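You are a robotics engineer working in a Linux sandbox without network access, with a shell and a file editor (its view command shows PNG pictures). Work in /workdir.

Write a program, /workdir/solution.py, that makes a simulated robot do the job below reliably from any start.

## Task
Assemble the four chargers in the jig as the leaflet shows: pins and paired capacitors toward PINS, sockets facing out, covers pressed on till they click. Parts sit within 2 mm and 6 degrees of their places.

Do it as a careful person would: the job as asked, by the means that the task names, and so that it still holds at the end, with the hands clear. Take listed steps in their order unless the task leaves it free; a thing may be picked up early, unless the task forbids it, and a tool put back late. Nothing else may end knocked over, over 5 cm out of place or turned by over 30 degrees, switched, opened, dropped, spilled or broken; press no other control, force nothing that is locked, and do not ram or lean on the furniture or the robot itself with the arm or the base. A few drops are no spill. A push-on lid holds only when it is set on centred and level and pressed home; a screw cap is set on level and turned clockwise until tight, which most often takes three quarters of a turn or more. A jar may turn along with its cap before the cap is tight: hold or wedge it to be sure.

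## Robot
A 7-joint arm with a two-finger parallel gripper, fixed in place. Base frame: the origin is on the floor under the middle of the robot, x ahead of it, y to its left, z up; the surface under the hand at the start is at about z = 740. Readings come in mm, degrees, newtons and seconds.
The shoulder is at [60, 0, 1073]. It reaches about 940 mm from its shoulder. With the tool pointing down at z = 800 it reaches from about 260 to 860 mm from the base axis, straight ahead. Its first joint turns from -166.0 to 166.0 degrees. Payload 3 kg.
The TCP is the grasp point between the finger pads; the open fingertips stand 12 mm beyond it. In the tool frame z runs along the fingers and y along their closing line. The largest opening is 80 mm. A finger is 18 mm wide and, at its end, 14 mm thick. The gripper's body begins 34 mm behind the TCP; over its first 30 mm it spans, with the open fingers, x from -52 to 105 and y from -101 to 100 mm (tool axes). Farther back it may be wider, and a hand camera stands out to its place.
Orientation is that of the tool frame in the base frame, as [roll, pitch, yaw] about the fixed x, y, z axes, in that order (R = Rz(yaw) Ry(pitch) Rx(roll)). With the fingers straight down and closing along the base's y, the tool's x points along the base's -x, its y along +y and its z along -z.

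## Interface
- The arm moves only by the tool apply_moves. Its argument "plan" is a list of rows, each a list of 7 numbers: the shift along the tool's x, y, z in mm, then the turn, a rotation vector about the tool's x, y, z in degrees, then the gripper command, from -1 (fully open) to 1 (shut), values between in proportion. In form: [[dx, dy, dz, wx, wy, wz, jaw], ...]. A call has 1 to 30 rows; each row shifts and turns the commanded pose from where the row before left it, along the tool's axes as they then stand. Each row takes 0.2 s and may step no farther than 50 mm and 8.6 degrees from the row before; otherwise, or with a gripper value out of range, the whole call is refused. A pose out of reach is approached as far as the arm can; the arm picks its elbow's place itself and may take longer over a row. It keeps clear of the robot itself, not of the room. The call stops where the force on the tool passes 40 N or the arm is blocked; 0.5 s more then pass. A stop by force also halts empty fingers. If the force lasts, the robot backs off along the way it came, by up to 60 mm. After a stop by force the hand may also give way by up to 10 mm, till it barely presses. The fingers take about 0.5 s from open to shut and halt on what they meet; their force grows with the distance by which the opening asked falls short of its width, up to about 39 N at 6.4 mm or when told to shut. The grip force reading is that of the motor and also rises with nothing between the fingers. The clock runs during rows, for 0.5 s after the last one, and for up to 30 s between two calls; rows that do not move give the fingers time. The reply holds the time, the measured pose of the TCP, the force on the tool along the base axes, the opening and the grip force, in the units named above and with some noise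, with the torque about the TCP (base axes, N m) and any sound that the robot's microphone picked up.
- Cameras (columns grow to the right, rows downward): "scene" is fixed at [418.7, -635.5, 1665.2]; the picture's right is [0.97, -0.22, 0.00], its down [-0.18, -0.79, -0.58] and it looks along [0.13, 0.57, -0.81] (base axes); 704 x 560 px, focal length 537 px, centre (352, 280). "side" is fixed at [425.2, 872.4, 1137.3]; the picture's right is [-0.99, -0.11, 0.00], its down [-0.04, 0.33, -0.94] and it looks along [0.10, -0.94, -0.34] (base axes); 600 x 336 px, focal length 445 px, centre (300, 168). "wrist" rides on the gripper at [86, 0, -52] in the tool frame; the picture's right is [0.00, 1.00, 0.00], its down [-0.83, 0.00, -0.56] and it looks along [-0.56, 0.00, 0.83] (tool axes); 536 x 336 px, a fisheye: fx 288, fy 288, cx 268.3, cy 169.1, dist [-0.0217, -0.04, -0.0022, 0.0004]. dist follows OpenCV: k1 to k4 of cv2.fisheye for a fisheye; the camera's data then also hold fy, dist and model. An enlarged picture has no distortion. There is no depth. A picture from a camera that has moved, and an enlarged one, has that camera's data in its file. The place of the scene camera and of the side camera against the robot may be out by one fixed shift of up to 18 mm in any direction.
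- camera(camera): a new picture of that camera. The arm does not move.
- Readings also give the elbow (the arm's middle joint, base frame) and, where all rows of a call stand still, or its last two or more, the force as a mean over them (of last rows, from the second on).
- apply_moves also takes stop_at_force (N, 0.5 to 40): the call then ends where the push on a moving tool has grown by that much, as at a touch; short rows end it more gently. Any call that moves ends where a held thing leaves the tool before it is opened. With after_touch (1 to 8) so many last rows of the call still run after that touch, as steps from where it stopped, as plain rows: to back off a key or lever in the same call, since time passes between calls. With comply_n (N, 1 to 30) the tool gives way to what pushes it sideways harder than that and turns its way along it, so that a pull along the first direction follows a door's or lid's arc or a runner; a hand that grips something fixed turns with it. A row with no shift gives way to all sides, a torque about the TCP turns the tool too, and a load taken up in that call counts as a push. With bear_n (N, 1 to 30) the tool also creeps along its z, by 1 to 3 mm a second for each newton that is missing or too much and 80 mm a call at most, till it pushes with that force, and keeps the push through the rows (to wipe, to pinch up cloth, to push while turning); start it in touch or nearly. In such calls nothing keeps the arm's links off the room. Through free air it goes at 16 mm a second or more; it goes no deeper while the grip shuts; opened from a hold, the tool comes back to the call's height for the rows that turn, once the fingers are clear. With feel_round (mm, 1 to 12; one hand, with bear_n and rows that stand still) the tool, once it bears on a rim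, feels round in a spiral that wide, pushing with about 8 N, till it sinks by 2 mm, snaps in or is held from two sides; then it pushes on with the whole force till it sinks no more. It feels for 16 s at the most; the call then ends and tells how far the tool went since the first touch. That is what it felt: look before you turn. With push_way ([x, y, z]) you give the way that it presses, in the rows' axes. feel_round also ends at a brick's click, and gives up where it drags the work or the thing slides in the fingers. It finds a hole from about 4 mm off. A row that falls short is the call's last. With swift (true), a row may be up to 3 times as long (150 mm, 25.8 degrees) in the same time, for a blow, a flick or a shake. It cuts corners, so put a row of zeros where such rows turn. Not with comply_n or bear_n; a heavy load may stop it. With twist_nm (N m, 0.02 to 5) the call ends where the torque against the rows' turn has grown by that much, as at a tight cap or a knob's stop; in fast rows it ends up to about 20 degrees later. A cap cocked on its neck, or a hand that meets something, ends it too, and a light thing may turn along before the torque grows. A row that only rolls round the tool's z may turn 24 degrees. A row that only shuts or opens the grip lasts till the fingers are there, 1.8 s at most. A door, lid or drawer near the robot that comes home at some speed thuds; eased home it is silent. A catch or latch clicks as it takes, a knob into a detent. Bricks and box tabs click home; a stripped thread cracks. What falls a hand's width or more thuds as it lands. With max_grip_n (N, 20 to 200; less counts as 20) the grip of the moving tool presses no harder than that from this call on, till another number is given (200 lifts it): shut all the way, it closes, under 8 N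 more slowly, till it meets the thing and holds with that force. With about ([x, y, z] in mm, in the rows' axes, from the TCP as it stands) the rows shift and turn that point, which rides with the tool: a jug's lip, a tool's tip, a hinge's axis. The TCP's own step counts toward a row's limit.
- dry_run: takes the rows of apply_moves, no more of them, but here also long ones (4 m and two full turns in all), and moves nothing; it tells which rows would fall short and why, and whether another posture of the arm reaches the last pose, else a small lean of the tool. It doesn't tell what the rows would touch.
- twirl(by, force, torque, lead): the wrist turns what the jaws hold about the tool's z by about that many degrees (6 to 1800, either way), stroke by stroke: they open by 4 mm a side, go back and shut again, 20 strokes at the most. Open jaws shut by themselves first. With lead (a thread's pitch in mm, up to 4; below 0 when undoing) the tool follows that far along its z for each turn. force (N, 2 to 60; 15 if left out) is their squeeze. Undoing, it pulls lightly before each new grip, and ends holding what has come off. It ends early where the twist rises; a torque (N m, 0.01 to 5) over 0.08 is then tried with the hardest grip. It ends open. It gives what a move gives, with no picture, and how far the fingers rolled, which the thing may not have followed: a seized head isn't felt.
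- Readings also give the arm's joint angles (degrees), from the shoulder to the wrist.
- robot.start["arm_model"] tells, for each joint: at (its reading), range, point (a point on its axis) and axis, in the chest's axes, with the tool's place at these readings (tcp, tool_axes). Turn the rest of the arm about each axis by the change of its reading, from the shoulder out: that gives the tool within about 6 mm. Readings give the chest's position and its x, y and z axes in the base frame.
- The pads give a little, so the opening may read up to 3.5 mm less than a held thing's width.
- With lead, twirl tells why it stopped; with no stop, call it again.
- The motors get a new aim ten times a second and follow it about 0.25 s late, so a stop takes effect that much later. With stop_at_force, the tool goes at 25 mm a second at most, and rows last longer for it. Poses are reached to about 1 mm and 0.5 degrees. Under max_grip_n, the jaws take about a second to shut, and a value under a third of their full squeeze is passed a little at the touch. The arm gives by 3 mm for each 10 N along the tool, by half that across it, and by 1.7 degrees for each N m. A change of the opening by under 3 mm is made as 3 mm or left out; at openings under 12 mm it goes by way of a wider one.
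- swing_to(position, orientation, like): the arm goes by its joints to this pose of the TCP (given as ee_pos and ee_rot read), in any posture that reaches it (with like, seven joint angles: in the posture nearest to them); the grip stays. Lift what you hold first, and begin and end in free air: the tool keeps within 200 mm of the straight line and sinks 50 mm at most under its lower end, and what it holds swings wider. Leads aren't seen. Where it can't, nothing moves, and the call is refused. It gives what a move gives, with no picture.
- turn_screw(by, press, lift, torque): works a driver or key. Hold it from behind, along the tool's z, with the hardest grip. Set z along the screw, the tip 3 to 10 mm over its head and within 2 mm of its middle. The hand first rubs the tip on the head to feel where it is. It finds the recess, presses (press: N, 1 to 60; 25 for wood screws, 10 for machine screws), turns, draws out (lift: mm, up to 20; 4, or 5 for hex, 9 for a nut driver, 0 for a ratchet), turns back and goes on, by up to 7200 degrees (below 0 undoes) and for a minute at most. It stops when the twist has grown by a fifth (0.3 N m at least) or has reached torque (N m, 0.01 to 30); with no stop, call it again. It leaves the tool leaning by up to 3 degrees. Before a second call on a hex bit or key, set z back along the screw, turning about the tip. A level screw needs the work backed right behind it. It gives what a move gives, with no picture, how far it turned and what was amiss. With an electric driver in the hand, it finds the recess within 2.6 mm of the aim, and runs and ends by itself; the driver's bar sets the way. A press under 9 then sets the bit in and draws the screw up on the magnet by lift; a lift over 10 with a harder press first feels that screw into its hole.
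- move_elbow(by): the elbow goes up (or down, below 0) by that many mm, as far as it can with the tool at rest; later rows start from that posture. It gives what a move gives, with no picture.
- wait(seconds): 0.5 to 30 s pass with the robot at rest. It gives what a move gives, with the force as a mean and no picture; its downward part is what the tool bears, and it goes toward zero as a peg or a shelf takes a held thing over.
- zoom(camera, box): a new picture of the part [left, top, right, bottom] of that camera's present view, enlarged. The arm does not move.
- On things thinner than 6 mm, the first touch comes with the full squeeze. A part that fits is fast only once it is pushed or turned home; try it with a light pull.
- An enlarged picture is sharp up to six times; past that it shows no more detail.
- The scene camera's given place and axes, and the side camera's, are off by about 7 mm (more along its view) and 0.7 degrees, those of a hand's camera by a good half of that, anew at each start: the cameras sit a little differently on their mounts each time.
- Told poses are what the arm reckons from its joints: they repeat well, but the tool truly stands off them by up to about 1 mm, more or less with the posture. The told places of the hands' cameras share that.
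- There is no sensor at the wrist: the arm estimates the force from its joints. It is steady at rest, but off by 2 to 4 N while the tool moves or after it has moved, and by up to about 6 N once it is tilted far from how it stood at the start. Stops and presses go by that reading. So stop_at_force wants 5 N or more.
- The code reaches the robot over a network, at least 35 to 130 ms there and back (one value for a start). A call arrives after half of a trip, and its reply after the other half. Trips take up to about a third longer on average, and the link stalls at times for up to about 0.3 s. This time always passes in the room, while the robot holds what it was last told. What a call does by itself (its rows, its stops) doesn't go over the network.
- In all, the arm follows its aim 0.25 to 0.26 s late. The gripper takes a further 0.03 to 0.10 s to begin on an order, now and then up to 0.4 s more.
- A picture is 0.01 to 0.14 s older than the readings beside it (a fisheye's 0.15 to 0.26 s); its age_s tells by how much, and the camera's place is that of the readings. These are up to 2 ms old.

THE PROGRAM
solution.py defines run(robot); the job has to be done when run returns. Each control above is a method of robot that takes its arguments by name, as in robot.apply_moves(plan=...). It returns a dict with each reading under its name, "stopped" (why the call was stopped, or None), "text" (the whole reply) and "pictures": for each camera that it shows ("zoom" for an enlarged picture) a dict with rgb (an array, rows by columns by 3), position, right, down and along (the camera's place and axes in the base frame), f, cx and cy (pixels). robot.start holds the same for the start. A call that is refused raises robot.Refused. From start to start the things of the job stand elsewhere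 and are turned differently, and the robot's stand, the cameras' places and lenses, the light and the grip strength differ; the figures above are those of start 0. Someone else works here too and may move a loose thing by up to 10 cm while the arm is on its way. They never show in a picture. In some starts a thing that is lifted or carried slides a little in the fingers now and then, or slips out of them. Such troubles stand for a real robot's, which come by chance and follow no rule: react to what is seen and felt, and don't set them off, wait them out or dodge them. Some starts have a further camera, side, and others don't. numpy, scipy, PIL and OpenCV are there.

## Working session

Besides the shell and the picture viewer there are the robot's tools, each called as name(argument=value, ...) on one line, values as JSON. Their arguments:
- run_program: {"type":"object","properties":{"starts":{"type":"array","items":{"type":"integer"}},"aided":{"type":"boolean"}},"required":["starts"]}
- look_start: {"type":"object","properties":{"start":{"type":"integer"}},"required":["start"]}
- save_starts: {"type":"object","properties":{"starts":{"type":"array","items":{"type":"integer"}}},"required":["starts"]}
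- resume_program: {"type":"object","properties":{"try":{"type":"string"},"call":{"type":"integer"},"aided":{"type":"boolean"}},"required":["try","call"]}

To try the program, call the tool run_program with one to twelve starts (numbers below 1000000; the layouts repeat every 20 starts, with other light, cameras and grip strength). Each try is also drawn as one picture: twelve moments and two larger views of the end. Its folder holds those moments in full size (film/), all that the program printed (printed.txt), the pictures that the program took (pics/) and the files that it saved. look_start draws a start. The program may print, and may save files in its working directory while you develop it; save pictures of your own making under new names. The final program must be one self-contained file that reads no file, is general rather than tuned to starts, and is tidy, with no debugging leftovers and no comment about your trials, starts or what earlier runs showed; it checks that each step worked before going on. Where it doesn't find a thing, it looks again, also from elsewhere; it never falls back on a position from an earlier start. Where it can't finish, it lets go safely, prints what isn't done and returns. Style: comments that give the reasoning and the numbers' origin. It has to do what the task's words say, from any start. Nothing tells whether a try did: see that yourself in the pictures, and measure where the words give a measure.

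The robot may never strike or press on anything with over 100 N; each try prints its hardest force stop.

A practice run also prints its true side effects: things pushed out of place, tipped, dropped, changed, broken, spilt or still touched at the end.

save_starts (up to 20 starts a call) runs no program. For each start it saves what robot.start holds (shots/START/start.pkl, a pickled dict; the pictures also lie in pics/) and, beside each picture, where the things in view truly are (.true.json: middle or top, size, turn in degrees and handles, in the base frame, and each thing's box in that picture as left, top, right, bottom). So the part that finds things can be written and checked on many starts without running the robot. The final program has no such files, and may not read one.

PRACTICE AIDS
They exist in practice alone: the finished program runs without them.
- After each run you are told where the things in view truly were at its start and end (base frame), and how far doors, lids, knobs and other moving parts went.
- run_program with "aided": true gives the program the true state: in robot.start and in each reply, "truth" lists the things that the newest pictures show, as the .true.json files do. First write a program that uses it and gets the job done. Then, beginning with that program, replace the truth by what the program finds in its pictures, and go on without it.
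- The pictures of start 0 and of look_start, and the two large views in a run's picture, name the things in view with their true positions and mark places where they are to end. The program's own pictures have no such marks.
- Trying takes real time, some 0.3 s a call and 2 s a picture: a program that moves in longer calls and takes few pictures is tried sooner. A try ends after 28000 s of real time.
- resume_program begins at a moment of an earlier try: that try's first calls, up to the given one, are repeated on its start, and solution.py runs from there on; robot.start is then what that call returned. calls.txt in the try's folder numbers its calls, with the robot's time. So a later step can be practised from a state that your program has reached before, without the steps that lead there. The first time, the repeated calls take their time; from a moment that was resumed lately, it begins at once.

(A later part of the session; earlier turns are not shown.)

```bash
cd /workdir/dev; cat p1_geom.py p4_arm.py; cat t25.py; cat mkres.py zres.py zdbg.py
```

```text
"""Assembles four chargers in their jig."""
import collections
import contextlib
import functools
import itertools
import math

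import cv2
import numpy as np
from numpy.lib.stride_tricks import sliding_window_view
from scipy import fft, ndimage, sparse
from scipy.spatial import ConvexHull, cKDTree
from scipy.spatial.transform import Rotation


# ---------------------------------------------------------------------------
# Poses: 4 x 4 matrices, in mm and degrees
# ---------------------------------------------------------------------------

def turn(vector):
    return Rotation.from_rotvec(vector, degrees=True).as_matrix()


def turn_of(matrix):
    return Rotation.from_matrix(matrix[:3, :3]).as_rotvec(degrees=True)


def pose(place=(0, 0, 0), axes=None):
    out = np.eye(4)
    out[:3, 3] = place
    if axes is not None:
        out[:3, :3] = axes
    return out


def flat(x, y, z, yaw=0.0):
    """The pose of something that lies level."""
    return pose((x, y, z), turn((0, 0, yaw)))


def nudge(change):
    """A pose from three shifts and a rotation vector."""
    return pose(change[:3], turn(change[3:6]))


def inv(frame):
    return pose(-frame[:3, :3].T @ frame[:3, 3], frame[:3, :3].T)


def carry(frame, points):
    return np.asarray(points, float) @ frame[:3, :3].T + frame[:3, 3]


def yaw_of(frame):
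    return math.degrees(math.atan2(frame[1, 0], frame[0, 0]))


def wrap(angle, period=360.0):
    return (angle + period / 2) % period - period / 2


def unit(vectors):
    return vectors / (np.linalg.norm(vectors, axis=-1, keepdims=True) + 1e-12)


def norm(vector):
    return float(np.linalg.norm(vector))


def raised(frame, by):
    return flat(0, 0, by) @ frame


def apart(a, b):
    """The angle between two poses' axes."""
    return math.degrees(math.acos(np.clip(((a[:3, :3] * b[:3, :3]).sum() - 1) / 2, -1, 1)))


def between(a, b):
    """The angles between unit vectors."""
    return np.degrees(np.arccos(np.clip(np.sum(a * b, axis=-1), -1, 1)))


def swing(a, b):
    """The shortest turn from one direction to another, as a rotation vector."""
    axis = np.cross(a, b)
    return unit(axis) * math.degrees(math.atan2(norm(axis), np.dot(a, b)))


def directions(step):
    """Unit vectors spread evenly over the sphere, about step degrees apart, from straight up on."""
    count = int(4 * math.pi / math.radians(step) ** 2)
    z, around = 1 - 2 * np.arange(count) / count, np.arange(count) * math.pi * (3 - math.sqrt(5))
    return np.column_stack([np.sqrt(1 - z * z) * np.cos(around), np.sqrt(1 - z * z) * np.sin(around), z])


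# ---------------------------------------------------------------------------
# Shapes: every thing is a union of convex solids
# ---------------------------------------------------------------------------

# Rough RGB of each material. They only tell which way the colour steps across an edge.
BLUE, METAL, ORANGE = (55, 95, 135), (175, 185, 195), (150, 85, 30)
WHITE, BLACK, CARD = (165, 172, 175), (40, 43, 48), (160, 160, 120)
OLIVE, YELLOW, TEAL = (60, 72, 42), (200, 220, 130), (25, 95, 90)
ANY = (np.nan,) * 3


def rect(x0, x1, y0, y1, z):
    return [(x0, y0, z), (x1, y0, z), (x1, y1, z), (x0, y1, z)]


def level(outline, z):
    return [(x, y, z) for x, y in outline]


def loft(tone, *rings):
    """A convex solid through rings with the same number of corners."""
    return tone, np.array(rings, float)


def box(tone, x0, x1, y0, y1, z0, z1):
    return loft(tone, rect(x0, x1, y0, y1, z0), rect(x0, x1, y0, y1, z1))


def circle(a, b, radius):
    return [(a + radius * math.cos(t), b + radius * math.sin(t)) for t in np.arange(12) * math.pi / 6]


def post(tone, x, y, radius, z0, z1):
    return loft(tone, level(circle(x, y, radius), z0), level(circle(x, y, radius), z1))


def rod(tone, outline, x0, x1):
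    """An outline in (y, z), drawn out along x."""
    return loft(tone, *[[(x, y, z) for y, z in outline] for x in (x0, x1)])


def mirrored(solids, *axes):
    """The solids together with their mirror images in each of the axes."""
    for axis in axes:
        solids = solids + [(tone, rings * np.where(np.arange(3) == axis, -1, 1)) for tone, rings in solids]
    return solids


def moved(solids, frame):
    return [(tone, carry(frame, rings)) for tone, rings in solids]


class Shape:
    """Convex solids, with their faces for casting rays and their edges for matching pictures."""

    def __init__(self, solids):
        self.solids = solids
        self.tones = np.array([tone for tone, _ in solids], float)
        self.corners = [rings.reshape(-1, 3) for _, rings in solids]
        faces = [np.unique(ConvexHull(c).equations.round(4), axis=0) for c in self.corners]
        most = max(map(len, faces))
        self.faces = np.array([f[np.arange(most) % len(f)] for f in faces], np.float32)
        self.edges = np.concatenate([self.edges_of(rings) for _, rings in solids])
        every = np.concatenate(self.corners)
        self.low, self.high = every.min(0), every.max(0)
        self.middle = (self.low + self.high) / 2
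        self.radius = norm(self.high - self.low) / 2

    @staticmethod
    def edges_of(rings):
        around = np.stack([rings, np.roll(rings, -1, axis=1)], axis=2).reshape(-1, 2, 3)
        along = np.stack([rings[:-1], rings[1:]], axis=2).reshape(-1, 2, 3)
        return np.concatenate([around, along])

    def samples(self, spacing):
        """Points along the edges, with the edges' directions and the length each point stands for."""
        span = self.edges[:, 1] - self.edges[:, 0]
        length = np.linalg.norm(span, axis=1)
        count = np.where(length > 0.45 * spacing, np.maximum(1, np.round(length / spacing)), 0).astype(int)
        edge = np.repeat(np.arange(len(count)), count)
        share = (np.arange(len(edge)) - np.repeat(np.cumsum(count) - count, count) + 0.5) / count[edge]
        return self.edges[edge, 0] + span[edge] * share[:, None], unit(span[edge]), length[edge] / count[edge]


def skin(solids):
    """Points all over these solids, at most 1 mm apart."""
    points = [np.zeros((0, 3))]
    for _, rings in solids:
        corners = rings.reshape(-1, 3)
        for triangle in corners[ConvexHull(corners).simplices]:
            sides = np.linalg.norm(np.roll(triangle, 1, 0) - np.roll(triangle, 2, 0), axis=1)
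            a, b, c = np.roll(triangle, -sides.argmax(), 0)
            s, t = np.meshgrid(*[np.linspace(0, 1, 2 + int(norm(end - a))) for end in (b, c)])
            inside = s + t < 1.001
            points.append(a + np.outer(s[inside], b - a) + np.outer(t[inside], c - a))
    return np.vstack(points)


def cast(bodies, origin, rays):
    """First hit of each unit ray on a list of (shape, pose): distance, face normal and tone."""
    depth = np.full(len(rays), np.inf)
    normal = np.zeros((len(rays), 3))
    tone = np.full((len(rays), 3), np.nan)
    for shape, frame in bodies:
        start = carry(inv(frame), origin)
        local = (rays @ frame[:3, :3]).astype(np.float32)
        for faces, corners, colour in zip(shape.faces, shape.corners, shape.tones):
            # Only the rays that pass the solid's bounding ball are cut with its faces.
            middle = corners.mean(0)
            reach = np.linalg.norm(corners - middle, axis=1).max()
            near = np.flatnonzero(norm(middle - start) ** 2 - (local @ (middle - start)) ** 2 < reach ** 2 + 1)
            if not len(near):
                continue
            slope = local[near] @ faces[:, :3].T
            cut = -(faces[:, :3] @ start + faces[:, 3]) / np.where(abs(slope) < 1e-9, 1e-9, slope)
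            enter = np.where(slope <= -1e-9, cut, -np.inf)
            first = enter.max(1)
            hit = (first < np.where(slope > -1e-9, cut, np.inf).min(1)) & (first > 0) & (first < depth[near])
            depth[near[hit]] = first[hit]
            face = faces[enter[hit].argmax(1), :3]
            normal[near[hit]] = face @ frame[:3, :3].T
            # An underside lies in shadow or, as on a board, has another colour.
            tone[near[hit]] = np.where(face[:, 2:] < -0.9, ANY, colour)
    return depth, normal, tone


# ---------------------------------------------------------------------------
# The arm
# ---------------------------------------------------------------------------

class Trouble(Exception):
    """A step went wrong."""


def told_pose(reply):
    return pose(reply["ee_pos"], Rotation.from_euler("xyz", reply["ee_rot"], degrees=True).as_matrix())


def backed(tool, by):
    """The tool drawn back along its fingers."""
    return tool @ flat(0, 0, -by)


def withdrawn(tool):
    """The tool clear of what it has let go of: drawn back, and lifted even where it points level."""
    return raised(backed(tool, 45), max(0, 10 + 45 * tool[2, 2]))


class Arm:
    """Moves the tool through poses in the base frame, and takes pictures with its camera."""

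    def __init__(self, robot):
        self.robot = robot
        self.reply = robot.start
        self.tool = told_pose(self.reply)       # as measured
        self.aim = self.tool                    # as commanded
        self.came_from = self.tool              # before the last call
        self.opening = 80.0
        self.lens = robot.start["pictures"]["wrist"]
        axes = np.column_stack([self.lens[k] for k in ("right", "down", "along")])
        self.eye = inv(self.tool) @ pose(self.lens["position"], axes)
        self.mount = np.eye(4)                  # the camera's true pose against its told one
        self.shoulder = np.add(robot.start["chest position"], robot.start["arm_model"]["point"][1])
        self.sounds = ""
        self.bumped = False                     # whether it has met something where it expected free air

    @property
    def width(self):
        return self.reply["width"]

    def bearing(self, place):
        return math.degrees(math.atan2(place[1] - self.shoulder[1], place[0] - self.shoulder[0]))

    def split(self, frame):
        """A tool pose as bearing, distance and height from the shoulder, then lean and heading from there.

        The last joint lets the heading run from 119 degrees right of the arm's bearing to 209 left
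        of it. Counting it within that range makes every turn go the way that the joint allows.
        """
        bearing = self.bearing(frame[:3, 3])
        local = flat(0, 0, 0, -bearing) @ pose(-self.shoulder) @ frame
        lean = swing(-UP, local[:3, 2])
        heading = 45 + wrap(yaw_of(turn(-lean) @ local[:3, :3]) + 180 - 45)
        return np.array([bearing, local[0, 3], local[2, 3], lean[0], lean[1], heading])

    def join(self, numbers):
        bearing, distance, height, sideways, inward, heading = numbers
        return (flat(*self.shoulder, bearing) @ pose((distance, 0, height), turn((sideways, inward, 0)))
                @ hand_pose((0, 0, 0), heading))

    def path(self, start, end, step):
        """Poses from start to end, in an arc round the robot and at most 7.5 degrees apart."""
        a, b = self.split(start), self.split(end)
        change = b - a
        length = norm((math.radians(change[0]) * max(a[1], b[1]), change[1], change[2]))
        count = max(1, math.ceil(max(length / step, (norm(change[3:5]) + abs(change[5] + change[0])) / 7.5)))
        return [self.join(a + change * k / count) for k in range(1, count + 1)]

    def wrist(self, frame):
        """The wrist's centre: by the arm's model 207 mm behind the TCP and 88 mm off the tool's axis."""
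        axis = frame[:3, 2]
        flange = frame[:3, 3] - 207 * axis
        inward = self.shoulder - flange
        return flange + 88 * unit(inward - (inward @ axis) * axis)

    def strain(self, frame):
        """A price for how near a tool pose is to what the arm cannot do; from 100 on it cannot.

        Upper arm and forearm are 327 and 393 mm long, and the forearm's axis dips 12 degrees under its chord.
        """
        axis, wrist = frame[:3, 2], self.wrist(frame) - self.shoulder
        stretch = norm(wrist)
        corner = math.acos(np.clip((393 ** 2 + stretch ** 2 - 327 ** 2) / (2 * 393 * stretch), -1, 1))
        dip = -math.asin(wrist[2] / stretch) + corner + math.radians(12)
        forearm = np.r_[unit(wrist[:2]) * math.cos(dip), -math.sin(dip)]
        # With the tool in line with the forearm the wrist loses an axis, and it bends back by 33 degrees at most.
        bend = math.degrees(math.acos(np.clip(forearm @ axis, -1, 1)))
        back = math.degrees(math.asin(np.r_[unit(wrist[:2]) * math.sin(dip), math.cos(dip)] @ axis))
        # A tool that leans far to the side swings the elbow out and down.
        sideways, _, heading = self.split(frame)[3:]
        return (np.interp(stretch, (200, 235, 695, 708, 714, 718), (100, 0, 0, 4, 14, 100))
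                + np.interp(bend, (0, 8, 16, 25), (40, 14, 3, 0)) + np.interp(back, (0, 22, 30), (0, 20, 100))
                + np.interp(abs(sideways), (30, 60, 80), (0, 15, 100))
                + np.interp(heading, (-119, -112, -95, 185, 202, 209), (100, 8, 0, 0, 8, 100)))

    def note(self, reply):
        self.reply, self.came_from, self.tool = reply, self.tool, told_pose(reply)
        self.sounds += str(reply.get("heard", ""))

    def move(self, *targets, step=40.0, opening=None, rest=0, **options):
        """Goes through the targets and stays for rest rows. Tells whether it got there unstopped."""
        if opening is not None:
            self.opening = opening
        poses = [self.aim]
        for target in targets:
            poses += self.path(poses[-1], target, step)
        poses += [poses[-1]] * rest
        for first in range(1, len(poses), 30):
            rows = []
            for goal in poses[first:first + 30]:
                # The robot rounds each row, so what is rounded off here is made up in the next.
                change = inv(self.aim) @ goal
                row = np.r_[change[:3, 3].round(1), turn_of(change).round(2)]
                self.aim = self.aim @ nudge(row)
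                rows.append(row.tolist() + [1 - self.opening / 40])
            self.note(self.robot.apply_moves(plan=rows, **options))
            if self.reply["stopped"] or "out of reach" in self.reply["text"]:
                self.aim = self.tool
                return False
        return True

    def go(self, *targets, **options):
        """A move through free air, where nothing should stop it."""
        if not self.move(*targets, **options):
            self.bumped |= "force" in str(self.reply["stopped"])
            raise Trouble("the arm was stopped: %s" % (self.reply["stopped"] or "out of reach"))
        # Friction accounts for 1 mm between aim and tool; more than that is a slip in the reckoning.
        if norm(self.tool[:3, 3] - self.aim[:3, 3]) > 2 or apart(self.aim, self.tool) > 0.8:
            self.aim = self.tool

    def set_opening(self, opening):
        self.move(opening=opening, rest=3)

    def steer(self, home, way, heights):
        """Comes in to way(home, height) for these heights, and gives the aim that brings the tool to home itself.

        Friction in the joints leaves the tool up to 1 mm off its aim. Taking out 0.6 of that at each
        height closes in on the line without hunting round it.
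        """
        aim = home
        for height in heights:
            self.go(way(aim, height), step=15, rest=1)
            shift = way(home, height)[:3, 3] - self.tool[:3, 3]
            twist = turn_of(home @ inv(self.tool))
            aim = pose(aim[:3, 3] + 0.6 * shift * (abs(shift) > 0.2), turn(0.6 * twist * (abs(twist) > 0.15)) @ aim[:3, :3])
        return aim

    def viewing(self, point, heading, pitch, distance):
        """The tool's pose at which the camera looks straight at the point from this distance."""
        camera = hand_pose((0, 0, 0), heading, pitch) @ self.eye
        return hand_pose(point - camera[:3, 3] - distance * camera[:3, 2], heading, pitch)

    def lookout(self, bearing, distance, z, heading, pitch):
        """The tool's pose with the camera at this place round the shoulder; heading counts from the bearing."""
        return self.viewing(carry(flat(*self.shoulder[:2], z, bearing), (distance, 0, 0)), bearing + heading, pitch, 0)

    def fisheye(self, points):
        """Where points fall in the hand camera's plain picture."""
        local = carry(inv(self.tool @ self.eye @ self.mount), points)
        angle = np.arctan2(np.linalg.norm(local[:, :2], axis=1), local[:, 2])
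        bent = angle * (1 + sum(k * angle ** (2 * n + 2) for n, k in enumerate(self.lens["dist"])))
        return (self.lens["cx"], self.lens["cy"]) + unit(local[:, :2]) * bent[:, None] * self.lens["f"]

    def look(self, points):
        """An enlarged picture of the part of the hand camera's view that holds these points."""
        pixels = self.fisheye(np.asarray(points, float))
        size = np.array(self.lens["rgb"].shape[1::-1])
        low = np.clip(pixels.min(0), 0, size - 60)
        return self.zoom(*low, *np.clip(pixels.max(0), low + 60, size))

    def zoom(self, *corners):
        reply = self.robot.zoom(camera="wrist", box=[int(v) for v in corners])
        return View(reply["pictures"]["zoom"], self.mount, (fingers(self.width), self.tool))


def box_round(shape, frame, margin):
    low, high = shape.low - (margin, margin, 0), shape.high + (margin, margin, 0)
    return carry(frame, list(itertools.product(*zip(low, high))))


from th import *
import env
def show(arm,g,sv,p):
    t=time.time(); r=plan_push(arm,g,sv.top,p,lambda t:0); print(p.middle,time.time()-t)
    if r: tool,op,sh=r; print('  ',tool[:3,3],tool[:3,2],tool[:3,1],op,sh,arm.strain(tool),g.crowding(tool,op),Ground(g.sheet,[p.body]).crowding(tool,op),carry(tool,[(0,47,12),(0,-47,12)]))
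arm=mkarm(19)
jig,sv,nests=resurvey('031_start179',2); p=sv.parts[0]
g=Ground(sv.sheet,[(JIG,jig)]+[q.body for q in sum(nests,[])],sv.fixtures); show(arm,g,sv,p)
arm=mkarm(3)
jig,sv,nests=resurvey('031_start163',1)
D,V,kind,sheet,B=loadh('/workdir/runs/031_start163/hunt16.pkl'); p=Part(kind,D['found']); g=Ground(sheet,B,sv.fixtures); show(arm,g,sv,p)
# usage: mkres.py run huntNo  -> appends the state blob to solution.py
from th import *
import base64,zlib
run,n=sys.argv[1:3]; D=pickle.load(open(glob.glob(f'/workdir/runs/{run}*/hunt{n}.pkl')[0],'rb')); D.pop('survey')
jig,sv,nests=resurvey(run,1)
open('/workdir/solution.py','a').write('_BLOB=%r\n'%base64.b64encode(zlib.compress(pickle.dumps((D,(sv.fixtures,sv.top))))))
open('/workdir/solution.py','a').write('_SH=%r\n'%list(map(float,pickle.load(open('/workdir/shots/0/start.pkl','rb'))['arm_model']['point'][1])))

# ---- resume from a saved state (development only) ----
_ALL={k.name:k for st in STEPS for k in st.values()}
def _mkview(d,mount):
    v=View.__new__(View); v.rgb=cv2.imdecode(d['rgb'],1); v.f=d['f']; v.centre=d['centre']; v.told=d['told']; v.frame=v.told@mount
    v.soft=cv2.GaussianBlur(v.rgb.astype(np.float32),(0,0),0.8); v.hand=(fingers(d.get('width',0)),d['tool']); return v
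_lr=Job.look_round
def _restore(s):
    import base64,zlib
    D,S=_pk.loads(zlib.decompress(base64.b64decode(_BLOB)))
    s.jig=D['jig']; s.arm.mount=D['mount']; s.arm.opening=0
    for N in D['nests']:
        n=int(np.argmin([abs(carry(inv(s.jig),N[0][1][:3,3])[1]-y) for y in NESTS])); s.nests[n]={_ALL[k].role:Part(_ALL[k],F) for k,F in N}
    s.loose=[Part(_ALL[k],F) for k,F in D['loose']]
    sv=Survey.__new__(Survey); sv.sheet=Sheet(s.jig@flat(0,0,-PLATE),(-330,-700),(480,700),2.0); sv.fixtures,sv.top=S; s.survey=sv
    s.lost.append(Part(_ALL[D['kind']],D['at']))
    def once(s): Job.look_round=_lr
    Job.look_round=once
Job.find_jig=_restore
_run0=run
def run(robot):
    class R:
        def __getattr__(s,k): return getattr(robot,k)
    r=R(); st=dict(robot.apply_moves(plan=[[0,0,0,0,0,0,1]])); st['pictures']=robot.camera(camera='wrist')['pictures']
    st.setdefault('chest position',[0,0,1073.]); st['arm_model']={'point':[None,_SH]}; r.start=st
    _run0(r)


# ---- development hooks (not part of the final program) ----
import pickle as _pk, sys as _sys, time as _time, traceback as _tb
np.set_printoptions(suppress=True,precision=2,linewidth=200)
_N=[0]; _JOB=[None]; _CALL=[0]
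def f6(F): return ' '.join('%.1f'%v for v in np.r_[F[:3,3],turn_of(F)])
def _log(*a):
    print('[%d %.0f]'%(_CALL[0],_JOB[0].arm.reply['time']),*a,file=_LOG,flush=True)
_LOG=None
def _draw(view,shape,frame,others,ground):
    im=view.rgb[...,::-1].copy()
    p,a,_=shape.samples(max(.5,3*view.grain(carry(frame,shape.middle)))); p,a=carry(frame,p),a@frame[:3,:3].T
    ok=view.holds(view.project(p),4); p,a=p[ok],a[ok]
    for u,v in view.project(p[visible_edges(view.place,p,a,[(shape,frame),view.hand,*others],ground)[0]]): im[int(round(v)),int(round(u))]=(0,255,0)
    return im
def _plain(v): return dict(rgb=cv2.imencode('.png',v.rgb)[1],f=v.f,centre=v.centre,told=v.told,tool=v.hand[1],width=getattr(v,'width',0))
_fit=fit
def fit(views,shape,frame,spread,others=(),ground=ANY,pivot=None,wary=False):
    m=_fit(views,shape,frame,spread,others,ground,pivot,wary); who=_sys._getframe(1).f_code.co_name
    if who in('inspect','line_up','shows_seated','find_jig','align'):
        _N[0]+=1; tag=who+('_jig' if shape is JIG else '')+('_hold' if who=='line_up' and pivot is not None else '')
        _log('   fit',_N[0],tag,'%.2f'%m.support,'|',f6(inv(frame)@m.frame))
        if (who!='align' and tag!='line_up') or m.support<.5: cv2.imwrite('f%03d_%s.jpg'%(_N[0],tag),_draw(views[0],shape,m.frame,others,ground))
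        if m.support<.55 or tag in('inspect','line_up_hold') and shape.radius<30: _pk.dump(dict(view=_plain(views[0]),mount=_JOB[0].arm.mount,solids=shape.solids,frame=frame,end=m.frame,pivot=pivot,spread=spread,others=[(s.solids,f) for s,f in others],ground=ground),open('f%03d.pkl'%_N[0],'wb'))
    return m
def _wrap(cls,name,after=None,before=None):
    f=getattr(cls,name)
    def g(self,*a,**k):
        if before: before(self,*a,**k)
        r=f(self,*a,**k)
        if after: after(self,r,*a,**k)
        return r
    setattr(cls,name,g)
def _init(self,r,robot):
    global _LOG
    _JOB[0]=self; _LOG=open('log.txt','w')
_wrap(Job,'__init__',_init)
def _note(self,reply):
    _CALL[0]+=1
    if reply.get('stopped') or 'out of reach' in reply['text'] or reply.get('heard'): _log('  !',str(reply.get('stopped'))[:90],reply.get('heard') or '','OOR' if 'out of reach' in reply['text'] else '',reply['width'],np.round(reply['ee_pos']))
_wrap(Arm,'note',before=_note)
def _moved(self,r,*t,**k):
    e=inv(self.aim)@self.tool; who=_sys._getframe(2).f_code.co_name
    if who in('lower','press','touch_plate','set_down','push') or norm(e[:3,3])>2 or norm(turn_of(e))>.8: _log('    mv',who,'z %.1f'%self.tool[2,3],'err',(self.tool[:3,3]-self.aim[:3,3]).round(1),'%.1f'%norm(turn_of(e)),'F',self.reply['force'],self.width)
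_wrap(Arm,'move',_moved)
def _zoom(s,v,*a):
    v.width=s.width; _CALL[0]+=1
_wrap(Arm,'zoom',_zoom)
_wrap(Arm,'steer',lambda s,r,home,way,h:_log('   steered',(s.tool[:3,3]-way(home,h[-1])[:3,3]).round(2),turn_of(s.tool@inv(home)).round(2)))
_wrap(Job,'find_jig',lambda s,r:_log('jig',f6(s.jig),'mount',f6(s.arm.mount)))
def _state(s): return dict(jig=s.jig,mount=s.arm.mount,loose=[(p.kind.name,p.frame) for p in s.loose],nests=[[(p.kind.name,p.frame) for p in n.values()] for n in s.nests if 'shell' in n])
def _sv(s,r):
    _log('survey',len(s.loose),'of',len(s.due()),[k.name for k in (collections.Counter(k for k,_ in s.due())-collections.Counter(p.kind for p in s.loose)).elements()])
    _pk.dump(dict(survey=[_plain(v) for v in s.survey.views],**_state(s)),open('survey%d.pkl'%s.surveys,'wb'))
_wrap(Job,'look_round',_sv)
_GO=collections.Counter(); ABORT=5
def _add(s,k,n):
    _GO[k,n]+=1; _log('== ',k.name,n+1)
    if _GO[k,n]>ABORT: _log('SAY ABORT'); raise SystemError('dev abort')
_wrap(Job,'add',before=_add)
_wrap(Job,'review',before=lambda s,n:_log('REVIEW',n+1))
def _lean(T):
    u=T[2,:3]; return 'pitch %.0f roll %.0f'%(math.degrees(math.atan2(u[0],-u[2])),math.degrees(math.asin(u[1])))
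_G=[None]; _pg=plan_grasp
def plan_grasp(*a):
    _G[0]=_pg(*a); return _G[0]
_st=Arm.steer
def _pre(s,home,way,h):
    if way is backed:
        g=_G[0]; p=_JOB[0].last; r=inv(p.frame)@g.tool
        _log(' PINCH' if g.price>=RESTING else ' grip',p.middle.round(),'price %.0f'%g.price,'at',r[:3,3].round(),'line %.0f'%wrap(math.degrees(math.atan2(-r[0,1],r[1,1])),180),_lean(g.tool),'w %.0f'%g.width)
_wrap(Arm,'steer',before=_pre)
_wrap(Job,'pick_up',lambda s,r,p:_log('  picked w',s.arm.width))
_pp=plan_place
def plan_place(*a):
    t=_time.time(); r=_pp(*a); _log(' SET DOWN',r[1][:3,3].round(),'up',r[1][2,:3].round(1),_lean(r[0]),'tcp z %.0f'%r[0][2,3],'%.0fs'%(_time.time()-t)); return r
_wrap(Job,'lower',lambda s,r,home,*a,**k:_log(' lowered' if r else ' JAMMED',(s.arm.tool[:3,3]-home[:3,3]).round(1)))
_print=print
def print(*a,**k):
    if 'file' not in k and _LOG: _log('SAY',*a)
    _print(*a,**k)
_H=[0,None]; _hunt=hunt
def hunt(views,kind,place,sheet,bodies,seats):
    _H[0]+=1; _H[1]=None; t=_time.time(); s=_JOB[0]; F=_hunt(views,kind,place,sheet,bodies,seats)
    _pk.dump(dict(kind=kind.name,at=pose(place),found=F,survey=[_plain(v) for v in views],**_state(s)),open('hunt%d.pkl'%_H[0],'wb'))
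    _log('HUNT',_H[0],kind.name,len(views),'views',None if F is None else ('off',(carry(F,kind.shape.middle)-place).round(),'up',F[2,:3].round(2),'%.2f'%_fit(views,*kind.body(F),(.3,)*6,bodies,BLUE,None,True).support),'%.0fs'%(_time.time()-t))
    return F
_pd=plan_push
def plan_push(*a):
    t=_time.time(); r=_pd(*a); _log('SAY PUSH',r and (r[0][:3,3].round(),_lean(r[0]),r[1],r[2].round()),'%.0fs'%(_time.time()-t)); return r
```

```bash
cd /workdir/dev; cat p2_models.py p8_hunt.py
```

```text
# ---------------------------------------------------------------------------
# The parts, the jig and the hand. All sizes were measured in close pictures of the parts.
# A part's frame stands under it, with x toward PINS once it is in its place.
# ---------------------------------------------------------------------------

PLATE = 10.0                                # the jig plate's thickness
NESTS = (108.0, 36.0, -36.0, -108.0)        # y of nests 1 to 4, on a 72 mm pitch
FLOOR, RIM = 2.6, 14.0                      # heights of a shell's floor and of its walls
SLOT = 45.6                                 # the slots for a block's tabs, from a shell's middle
LIP = 4.0                                   # how far a cover's lips reach into the shell
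FINGERTIP = 12.0                            # beyond the TCP


def wall_outline(inner):
    """A side wall of a shell or cover from above; the outer corners have a 3 mm radius."""
    return [(-51.9, inner), (51.9, inner), (51.1, 22.1), (49, 22.95), (-49, 22.95), (-51.1, 22.1)]


def shell_solids(tone):
    wall = loft(tone, level(wall_outline(20.4), 0.6), level(wall_outline(20.4), RIM))
    ribs = [box(tone, 38.7, 43.87, 17.35, 20.5, 1, RIM), box(tone, 47.33, 52, 17.35, 20.5, 1, RIM)]
    return mirrored([wall] + mirrored(ribs, 0), 1) + [box(tone, -52, 52, -20.4, 20.4, 0.2, FLOOR)]


def cover_solids(tone):
    def top(inset, z):
        quarter = np.array([(52 - inset, 20), (51.1 - 0.7 * inset, 22.1 - 0.7 * inset), (49, 22.95 - inset)])
        half = np.vstack([quarter, quarter[::-1] * (-1, 1)])
        return level(np.vstack([half, -half]), z)

    side = [loft(tone, level(wall_outline(20.4), LIP), level(wall_outline(20.4), 12)),
            box(tone, -38, 38, 18.6, 20.2, 0, 12)] + mirrored([box(tone, 47.3, 52, 17.3, 20.5, LIP, 12)], 0)
    return mirrored(side, 1) + [loft(tone, top(0, 11.4), top(0, 13.3), top(0.7, 14))]


def block_solids(tone):
    """What pin and socket blocks share: a body with a tab at each end, bevelled below."""
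    body = loft(tone, rect(-6.1, 6.1, -16.2, 16.2, 0), rect(-6.4, 6.4, -17, 17, 1), rect(-6.4, 6.4, -17, 17, 18),
                rect(-6.2, 6.2, -16.4, 16.4, 18.7))
    tabs = loft(tone, rect(-0.8, 0.8, -19.2, 19.2, 0), rect(-1.53, 1.53, -20.08, 20.08, 1),
                rect(-1.53, 1.53, -20.08, 20.08, 11.35))
    return [body, tabs]


def flat_pin_solids(z):
    """The pins' sides mirror whatever lies round them, so only their bright upper edges are modelled, at height z."""
    return block_solids(WHITE) + mirrored([box(METAL, 6, 22.2, 5.6, 7.1, z - 0.2, z + 0.2)], 1)


def round_pin_solids():
    plug = rod(BLACK, [(-17.7, 7), (-12.5, 0.1), (12.5, 0.1), (17.7, 7), (12.5, 14), (-12.5, 14)], 6.3, 24.4)
    pin = [rod(BLACK, circle(9.5, 7, 1.9), 24, 34), rod(ANY, circle(9.5, 7, 2), 34, 42.5)]
    return block_solids(BLACK) + [plug] + mirrored(pin, 1)


TRANSFORMER = flat(-7.85, -3.2, 0, -2.4)    # on the board


def board_solids():
    taper = [(-11, -18.95), (-3, -18.95), (19, -18.4), (38, -18.4), (38, 18.4), (19, 18.4), (-3, 18.95), (-11, 18.95)]
    card = [loft(CARD, level(taper, 1.6), level(taper, 2.9)), box(CARD, -38, -11, -18.95, 18.95, 1.6, 2.9)]
    ears = [box(CARD, x0, x1, -20, 20, 1.6, 2.9) for x0, x1 in ((-38, -35), (-11, -5), (37.3, 38))]
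    transformer = [box(BLACK, -10, 9, -8, 8, 2.9, 5.6), box(OLIVE, -7.6, 7.6, -8.9, 8.9, 5.6, 14.4),
                   box(BLACK, -7.3, 7.3, -8.1, 8.1, 14, 16.3), box(YELLOW, -5.3, 5.3, -5.3, 5.3, 16, 17.4)]
    cans = [post(BLACK, 27.05, -1.76, 4.75, 2.9, 18.2), post(BLACK, 21.0, -12.76, 4.75, 2.9, 18.2),
            post(TEAL, -31.3, 9.77, 4.75, 2.9, 15.8)]
    return card + ears + moved(transformer, TRANSFORMER) + cans


def small_components():
    """The board's chips, disc capacitors and other low parts, and the solder joints that it stands on."""
    return [box(ANY, -37, 37, -18, 18, 2.9, 6.5), box(ANY, -14, 2, -17, -13, 6, 10.5), box(ANY, -33, -25, -2, 2, 6, 10.5),
            box(ANY, 28, 34, -14, -8, 6, 9), post(ANY, 15.5, 9.6, 3, 6, 10.5), box(ANY, -34, 34, -15, 15, 0, 1.6)]


def jig_solids():
    """The jig, from the plate's top under the middle of the row of nests."""
    bar = rod(ORANGE, [(23.5, 0), (29, 0), (29, 6.8), (25, 6.8), (23.5, 4.8)], 32.05, 57.9)
    end = loft(ORANGE, rect(52.5, 57.9, 18.5, 26, 0), rect(52.5, 57.9, 18.5, 26, 4.8), rect(54, 57.9, 18.5, 26, 6.8))
    nest = mirrored([bar, end], 0, 1) + [box(ORANGE, 53.1, 68.85, -14.85, 14.85, 0, 2.1)]
    return [s for y in NESTS for s in moved(nest, flat(0, y, 0))] + [box(METAL, -69.5, 81.5, -159.3, 159.3, -PLATE, 0)]


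def fingers(width):
    """The two fingers at this opening, in the tool frame; above its tip a finger slants outward."""
    y = width / 2
    tip = box(ANY, -10, 10, y + 0.7, y + 15, -10, FINGERTIP + 0.8)
    shank = loft(ANY, rect(-13, 13, y + 13, y + 30, -36), rect(-10, 10, y + 6, y + 16, -6))
    return Shape(mirrored([tip, shank], 1))


def patch(x0, x1, y0, y1, z, pitch):
    """Points on a rectangle and on its mirror image in y."""
    xs, ys = [np.linspace(a, b, 2 + int((b - a) / pitch)) for a, b in ((x0, x1), (y0, y1))]
    return [(x, side * y, z) for x in xs for y in ys for side in (1, -1)]


# Points on the shut fingers, and on the rest of the hand with its camera, in the tool frame.
FINGERS = np.array(patch(-9, 9, 0.01, 14, FINGERTIP, 3.5) + patch(-9, 9, 0.01, 14, 5, 6) + patch(-9, 9, 0.01, 14, -3, 6)
                   + patch(-11, 11, 9, 23, -18, 12))
HAND = np.array(patch(-27, 27, 9, 101, -34, 18) + patch(-34, 34, 9, 101, -60, 30) + patch(-54, -30, 9, 30, -48, 25)
                + patch(72, 112, 0, 16, -40, 20) + patch(40, 112, 0, 16, -75, 25) + patch(-55, 55, 25, 55, -110, 55)
                + [point for z in range(-80, -221, -20) for point in level(circle(0, 0, 55), z)])


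def finger_points(opening):
    """FINGERS at an opening, or at each of an array of openings."""
    return FINGERS + np.multiply.outer(np.divide(opening, 2), np.sign(FINGERS) * (0, 1, 0))


def hand_pose(place, heading, pitch=0.0, roll=0.0):
    """The tool pointing down, its camera looking toward heading; pitch > 0 lifts the camera."""
    return pose(place, turn((0, 0, heading)) @ np.diag([-1.0, 1, -1]) @ turn((roll, 0, 0)) @ turn((0, pitch, 0)))


# Where a part is held to be put in, the jaws shutting along its y: the middle of the grip, its
# width, and the heights of the fingertips and of the top of what they hold.
Handle = collections.namedtuple("Handle", "x y width tips top")

UP = np.array([0.0, 0.0, 1.0])


class Kind:
    """A kind of part.

    seat: its pose in the shell; entry: how far over that it first meets it. clutter: solids that
    are in the fingers' way but neither serve as a grip nor show as edges. upturned: its solids as they
    show when it lies upside down.
    """

    def __init__(self, name, role, solids, seat, entry, handle, clutter=(), upturned=None):
        self.name, self.role = name, role
        self.shape, self.upturned = Shape(solids), Shape(upturned or solids)
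        self.seat, self.entry, self.handle = seat, entry, handle
        self.skin, self.clutter = skin(solids), skin(clutter)
        whole = np.vstack(self.shape.corners + [rings.reshape(-1, 3) for _, rings in clutter])
        self.hull = whole[ConvexHull(whole).vertices]
        self.either_way = role in ("shell", "cover")
        # Against the table's blue, white parts are 1.05 times as bright or more, black ones under 0.8.
        self.brightness = {WHITE: (0.85, 9), BLACK: (0, 1.05), CARD: (0, 9)}[solids[0][0]]

    def body(self, frame):
        return self.upturned if frame[2, 2] < -0.3 else self.shape, frame

    def half_turn(self, axis):
        """Half a turn about its own x, y or z (0, 1, 2) that leaves it where it is."""
        core = pose(self.shape.middle * UP)
        return core @ pose(axes=turn(180 * np.eye(3)[axis])) @ inv(core)


# Boards and blocks end up between the shell's walls, so they are held by what stays above the rim:
# 14 - 2.6 = 11.4 mm over their feet, and 0.5 mm to spare.
DEPTH = RIM - FLOOR
BY_ENDS = Handle(0, 0, 34, DEPTH + 0.5, 18.7)
BY_TRANSFORMER = Handle(*TRANSFORMER[:2, 3], 17.8, DEPTH + 0.5, 17.4)
TONES = {"white": WHITE, "black": BLACK}
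SHELLS = {colour: Kind(colour + " shell", "shell", shell_solids(tone), np.eye(4), 6.8, Handle(0, 0, 46, 3, RIM))
          for colour, tone in TONES.items()}
BOARDS = dict.fromkeys(TONES, Kind("board", "board", board_solids(), flat(0, 0, FLOOR), DEPTH - 1.6, BY_TRANSFORMER,
                                   small_components()))
PINS = {"white": Kind("flat pin block", "pins", flat_pin_solids(12.8), flat(SLOT, 0, FLOOR), DEPTH, BY_ENDS,
                      mirrored([box(ANY, 6, 22.2, 5.6, 7.1, 6.5, 13)], 1), flat_pin_solids(6.7)),
        "black": Kind("round pin block", "pins", round_pin_solids(), flat(SLOT, 0, FLOOR), DEPTH, BY_ENDS)}
SOCKETS = {colour: Kind(colour + " socket block", "socket", block_solids(tone), flat(-SLOT, 0, FLOOR), DEPTH, BY_ENDS)
           for colour, tone in TONES.items()}
# A cover's lips pass the tops of the blocks, 21.3 mm up, 11.3 mm before it is home.
COVERS = {colour: Kind(colour + " cover", "cover", cover_solids(tone), flat(0, 0, RIM - LIP), 11.3,
                       Handle(0, 0, 46, LIP + 1.5, RIM)) for colour, tone in TONES.items()}
JIG = Shape(jig_solids())

# The leaflet: white chargers with flat pins in nests 1 and 2, black ones with round pins in 3 and 4;
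# steps 2 to 6 put in all shells, then all boards, pin blocks, socket blocks and covers.
COLOURS = ("white", "white", "black", "black")
STEPS = (SHELLS, BOARDS, PINS, SOCKETS, COVERS)


class Part:
    def __init__(self, kind, frame):
        self.kind, self.frame = kind, frame

    @property
    def body(self):
        return self.kind.body(self.frame)

    @property
    def middle(self):
        return carry(self.frame, self.kind.shape.middle)


# ---------------------------------------------------------------------------
# Searching for a part that has fallen, and may lie any way up or lean on anything
# ---------------------------------------------------------------------------

SLANTS = 8          # edges are sorted by their direction in the picture, 22.5 degrees to a class
TILE = 33.0         # the search goes by squares of this size, within which perspective hardly changes


def slant_of(dx, dy):
    return np.arctan2(dy, dx) * SLANTS / math.pi


class Strays:
    """The edges in a view that none of the bodies accounts for.

    For each slant, a coarse map tells how near each cell is to such an edge. The mean around each
    cell is taken off, so clutter as such earns nothing.
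    """

    MARGIN = 30     # blank cells round the maps, more than any shift within a tile

    def __init__(self, view, bodies, cell):
        self.view, self.cell = view, cell
        even = 16 * np.sqrt(view.soft + 4)          # evens out the steps between dark and between bright faces
        dx, dy = cv2.Sobel(even, -1, 1, 0), cv2.Sobel(even, -1, 0, 1)
        channel = np.hypot(dx, dy).argmax(2)[..., None]
        dx, dy = [np.take_along_axis(d, channel, 2)[..., 0] for d in (dx, dy)]
        # Sobel's kernel gives 8 times the step: edges start at 5 levels a pixel and are followed down to 3.
        edges = cv2.Canny(dx.astype(np.int16), dy.astype(np.int16), 24, 40, L2gradient=True)
        for shape, frame in bodies:
            points, along, _ = shape.samples(1.0)
            points, along = carry(frame, points), along @ frame[:3, :3].T
            for pixel in view.project(points[visible_edges(view.place, points, along, bodies, BLUE)[0]]):
                cv2.circle(edges, np.round(pixel).astype(int).tolist(), 2, 0, -1)
        shape, tool = view.hand
        paint(edges, [view.project(carry(tool, np.vstack(shape.corners)))], 0)
        slant, maps = slant_of(dy, -dx), []
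        rows, columns = [np.arange(0, size - 1, cell).round().astype(int) for size in edges.shape]
        for k in range(SLANTS):
            others = (edges == 0) | (abs(wrap(slant - k, SLANTS)) > 0.9)
            distance = cv2.distanceTransform(others.astype(np.uint8), cv2.DIST_L2, 3)[np.ix_(rows, columns)]
            near = np.exp(-0.5 * np.minimum(distance / cell, 9) ** 2)
            maps.append(np.pad(near - cv2.GaussianBlur(near, (0, 0), 5), self.MARGIN))
        self.maps = np.array(maps)

    def cells(self, points):
        """Where points fall, as indices into one flattened map."""
        return np.round(self.view.project(points) / self.cell + self.MARGIN).astype(int) @ (1, self.maps.shape[2])


class Postures:
    """All the ways a kind of part may be turned, and the edges that it shows from each side."""

    def __init__(self, kind):
        shape = kind.shape
        # Steps of turn that move the part's ends by 7 mm at most.
        step = min(14, math.degrees(7 / shape.radius))
        # Half a turn about its own axis is enough for a part that looks the same from both ends.
        spins = turn(np.outer(np.arange(0, 360 if kind.role in ("board", "pins") else 180, step), UP))
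        # Parts mostly lie flat, so those postures come first.
        ups = sorted(directions(step), key=lambda up: -abs(up[2]))
        self.axes = np.concatenate([turn(swing(UP, up)) @ spins for up in ups])
        self.batches = np.array_split(np.arange(len(self.axes)), len(self.axes) // 6000 + 1)
        points, along, _ = shape.samples(2.0)
        self.sides = directions(14)
        shown = np.array([visible_edges(shape.middle + 250 * side, points, along, [(shape, np.eye(4))], BLUE)[0]
                          for side in self.sides])
        some = np.flatnonzero(shown.any(0))
        some = some[::1 + len(some) // 220]
        self.points, self.along, self.shown = points[some], along[some], shown[:, some]
        # Each posture is placed with its middle over the origin and its lowest point level with it.
        self.places = -self.axes @ shape.middle
        self.places[:, 2] = -(self.axes[:, 2] @ kind.hull.T).min(1)

    def votes(self, batch, strays, centre, shifts):
        """How well the edges of each posture in a batch fall on the stray ones, at each of these shifts from centre."""
        view, axes = strays.view, self.axes[batch]
        posture, point = np.nonzero(self.shown[(unit(view.place - centre) @ axes @ self.sides.T).argmax(1)])
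        weights = 1 / np.sqrt(np.bincount(posture)[posture])
        points, along = [np.einsum("nij,nj->ni", axes[posture], v[point]) for v in (self.points, self.along)]
        points += centre + self.places[batch][posture]
        pixels = view.project(points)
        slants = np.round(slant_of(*(view.project(points + along) - pixels).T)).astype(int) % SLANTS
        inside = view.holds(pixels)
        # Points that share a cell and a slant share a column, so all postures take one matrix product.
        used, column = np.unique((slants * strays.maps[0].size + strays.cells(points))[inside], return_inverse=True)
        steps, step = np.unique(strays.cells(centre + shifts) - strays.cells(centre), return_inverse=True)
        edges = sparse.csr_matrix((weights[inside], (posture[inside], column)), (len(axes), len(used)), np.float32)
        return (edges @ strays.maps.take(used[:, None] + steps, mode="clip"))[:, step]


postures = functools.lru_cache(maxsize=None)(Postures)


def could_lie(ground, kind, frame, leeway):
    """Whether a part at this pose rests on something without reaching into anything, give or take leeway."""
    points = carry(frame, kind.skin[::7])
    return (ground.gap(points + leeway * UP) < -leeway).mean() < 0.07 and ground.gap(points - leeway * UP).min() < leeway


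def guess_poses(kind, batch, strays, ground, centres):
    """The likeliest poses of a part within the tiles at these centres, no two of them alike."""
    ways, shape, guesses = postures(kind), kind.shape, []
    across, heights = np.linspace(-TILE / 2, TILE / 2, 11), np.arange(0, 34, 3.4)
    for centre in centres:
        # The part's lowest point is on the table, or on one of the things that stand round here.
        near = ground.gap(centre + np.outer(heights - 2, UP)) < 0.7 * shape.radius + TILE / 2
        shifts = np.array(list(itertools.product(across, across, heights[near])))
        score = sum(ways.votes(batch, s, centre, shifts) for s in strays)
        score, best = score.max(1), score.argmax(1)
        guesses += [(score[n], pose(centre + shifts[best[n]] + ways.places[batch[n]], ways.axes[batch[n]]))
                    for n in np.argsort(-score)[:150]]
    frames = []
    for _, frame in sorted(guesses, key=lambda guess: -guess[0]):
        if (len(frames) < 12
                and all(apart(frame, f) > 18 or norm(carry(frame, shape.middle) - carry(f, shape.middle)) > 6 for f in frames)
                and could_lie(ground, kind, frame, 5)):
            frames.append(frame)
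    return frames


def hunt(views, kind, place, sheet, bodies, seats):
    """The pose of a part of this kind that lies within 11 cm of the place, or None; bodies is all else.

    seats: poses to try first. A part that has dropped into its place shows few edges of its own.
    """
    ground, shape = Ground(sheet, bodies), kind.shape
    place = np.r_[place[:2], ground.table]
    bodies = [(s, f) for s, f in bodies if norm(f[:2, 3] - place[:2]) < s.radius + 170]
    strays = [Strays(view, bodies, (1.3 + shape.radius / 50) / view.grain(place)) for view in views]

    def refined(frame, spread=2.0):
        match = fit(views, *kind.body(frame), np.repeat((spread, 2 * spread), 3), bodies, BLUE,
                    frame @ pose(shape.middle), wary=True)
        return match if could_lie(ground, kind, match.frame, 2.5) else Match(match.frame, 0.0, -np.inf)

    def best_of(matches):
        return max([best, *matches], key=lambda match: match.evidence)

    # Turned over, or slid along by the 8.6 mm pitch of a shell's ribs, a part fits nearly as well; so these are compared.
    alike = [kind.half_turn(axis) for axis in range(3)] + [flat(x, 0, 0) for x in (-8.6, 8.6)]
    # Farther tiles and steeper postures are only searched while nothing convincing has turned up.
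    tiles = place + TILE * np.pad(sorted(itertools.product(range(-3, 4), repeat=2), key=norm), ((0, 0), (0, 1)))
    rounds = (guess_poses(kind, batch, strays, ground, centres)
              for batch in postures(kind).batches for centres in (tiles[:9], tiles[9:37]))
    best = Match(None, 0.0, -np.inf)
    for guesses in itertools.chain([[seat for seat in seats if norm(seat[:2, 3] - place[:2]) < 70]], rounds):
        before, best = best, best_of(map(refined, guesses))
        if best is not before:
            best = best_of([refined(best.frame, 0.7)])
            best = best_of(refined(best.frame @ change, spread) for change in alike for spread in (2, 1))
            best = best_of([refined(best.frame, 0.7)])
        if best.support > 0.65:
            break
    # Among so many postures some fit by chance, with up to 0.5 support; the true one has 0.6 or more.
    return right_way_round(kind, views, best.frame) if best.support > 0.53 else None
```

```bash
cd /workdir/dev; time python3 t25.py; ls /workdir/shots/19/pics /workdir/runs/032_start199 | head -40; tail -30 /workdir/runs/032_start199/log.txt
```

```text
[904.54 226.27 747.15] 18.016141176223755
   [914.01 168.63 763.  ] [ 0.61 -0.35 -0.71] [-0.5  -0.87  0.  ] 80 [-90.   0.   0.] 51.672952883713094 3.1315994262695312 0.045993804931640625 [[897.86 123.68 754.51]
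 [944.86 205.09 754.51]]
[601.27  82.91 766.26] 3.1000940799713135
   [665.33  73.91 785.59] [ 0.  0. -1.] [0. 1. 0.] 0 [-90.   0.   0.] 0.0 0.0 0.0 [[665.33 120.91 773.59]
 [665.33  26.91 773.59]]
/workdir/runs/032_start199:
calls.txt
f001_find_jig_jig.jpg
f002_inspect.jpg
f003_line_up_hold.jpg
f005_line_up_hold.jpg
f008_shows_seated.jpg
f009_inspect.jpg
f010_line_up_hold.jpg
f012_line_up_hold.jpg
f015_shows_seated.jpg
f016_inspect.jpg
f017_line_up_hold.jpg
f019_line_up_hold.jpg
f022_shows_seated.jpg
f023_inspect.jpg
f024_line_up_hold.jpg
f026_line_up_hold.jpg
f029_shows_seated.jpg
f030_inspect.jpg
f031_line_up_hold.jpg
f034_line_up_hold.jpg
f038_shows_seated.jpg
f039_inspect.jpg
f040_line_up_hold.jpg
f043_line_up_hold.jpg
f047_shows_seated.jpg
f048_inspect.jpg
f049_line_up_hold.jpg
f052_line_up_hold.jpg
f056_shows_seated.jpg
f057_inspect.jpg
f058_inspect.jpg
f059_line_up_hold.jpg
f062_line_up_hold.jpg
f066_shows_seated.jpg
f067.pkl
f067_inspect.jpg
f068.pkl
f068_line_up_hold.jpg
[605 1177]     mv drag z 766.2 err [ 0.  -0.6 -0.2] 0.4 F [1.7, -2.8, 0.2] 0.0
[605 1177] SAY Setback: the black cover could not be gripped where it lay.
[615 1204] HUNT 5 black cover 4 views ('off', array([68., 20., -4.]), 'up', array([ 0.01, -0.02,  1.  ]), '0.75') 97s
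[615 1204] ==  black cover 4
[615 1204] SAY DRAG (array([903., 231., 769.]), 'pitch 35 roll 0', array([-50.,   0.,   0.])) 48s
[617 1237]   ! stopped in row 9: the force on the tool changed by as much as was asked; the commanded pos   0.0 [902. 231. 769.]
[617 1239]     mv drag z 768.7 err [0. 0. 0.] 0.0 F [-0.3, -4.5, 0.7] 0.0
[618 1243]     mv drag z 766.4 err [ 0.3 -0.6 -0.3] 0.1 F [0.3, -3.2, -0.5] 0.0
[618 1243] SAY Setback: the black cover could not be gripped where it lay.
[628 1268] HUNT 6 black cover 4 views ('off', array([32.,  1., -3.]), 'up', array([0.  , 0.01, 1.  ]), '0.72') 22s
[628 1268] ==  black cover 4
[628 1268] SAY DRAG (array([870., 222., 769.]), 'pitch 35 roll 0', array([-87., -23.,   0.])) 33s
[630 1301]   ! stopped in row 10: the force on the tool changed by as much as was asked; the commanded po   0.0 [870. 222. 769.]
[630 1304]     mv drag z 768.8 err [0. 0. 0.] 0.0 F [0.8, -2.1, 0.8] 0.0
[631 1309]     mv drag z 766.4 err [-0.1 -0.3 -0.4] 0.0 F [0.8, -2.9, 0.2] 0.0
[631 1309] SAY Setback: the black cover could not be gripped where it lay.
[641 1336] HUNT 7 black cover 4 views ('off', array([70., 19., -4.]), 'up', array([ 0.  , -0.02,  1.  ]), '0.72') 85s
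[641 1336] ==  black cover 4
[641 1336] SAY DRAG (array([875., 227., 768.]), 'pitch 20 roll 0', array([-87., -23.,   0.])) 56s
[643 1368]   ! stopped in row 10: the force on the tool changed by as much as was asked; the commanded po   0.0 [876. 227. 768.]
[643 1371]     mv drag z 768.4 err [0. 0. 0.] 0.0 F [-1.5, -2.9, 0.6] 0.0
[644 1376]     mv drag z 766.4 err [0.  0.2 0. ] 0.1 F [-0.6, -3.4, 0.1] 0.0
[644 1376] SAY Setback: the black cover could not be gripped where it lay.
[654 1400] HUNT 8 black cover 4 views ('off', array([69., 19., -4.]), 'up', array([ 0.01, -0.02,  1.  ]), '0.74') 66s
[654 1400] ==  black cover 4
[654 1400] SAY ABORT
[657 1435] SAY Nest 1: assembled.
[657 1435] SAY Nest 2: assembled.
[657 1435] SAY Nest 3: assembled.
[657 1435] SAY Nest 4: not done, it lacks black cover.
real	0m53.223s
user	1m3.406s
sys	0m3.063s
```

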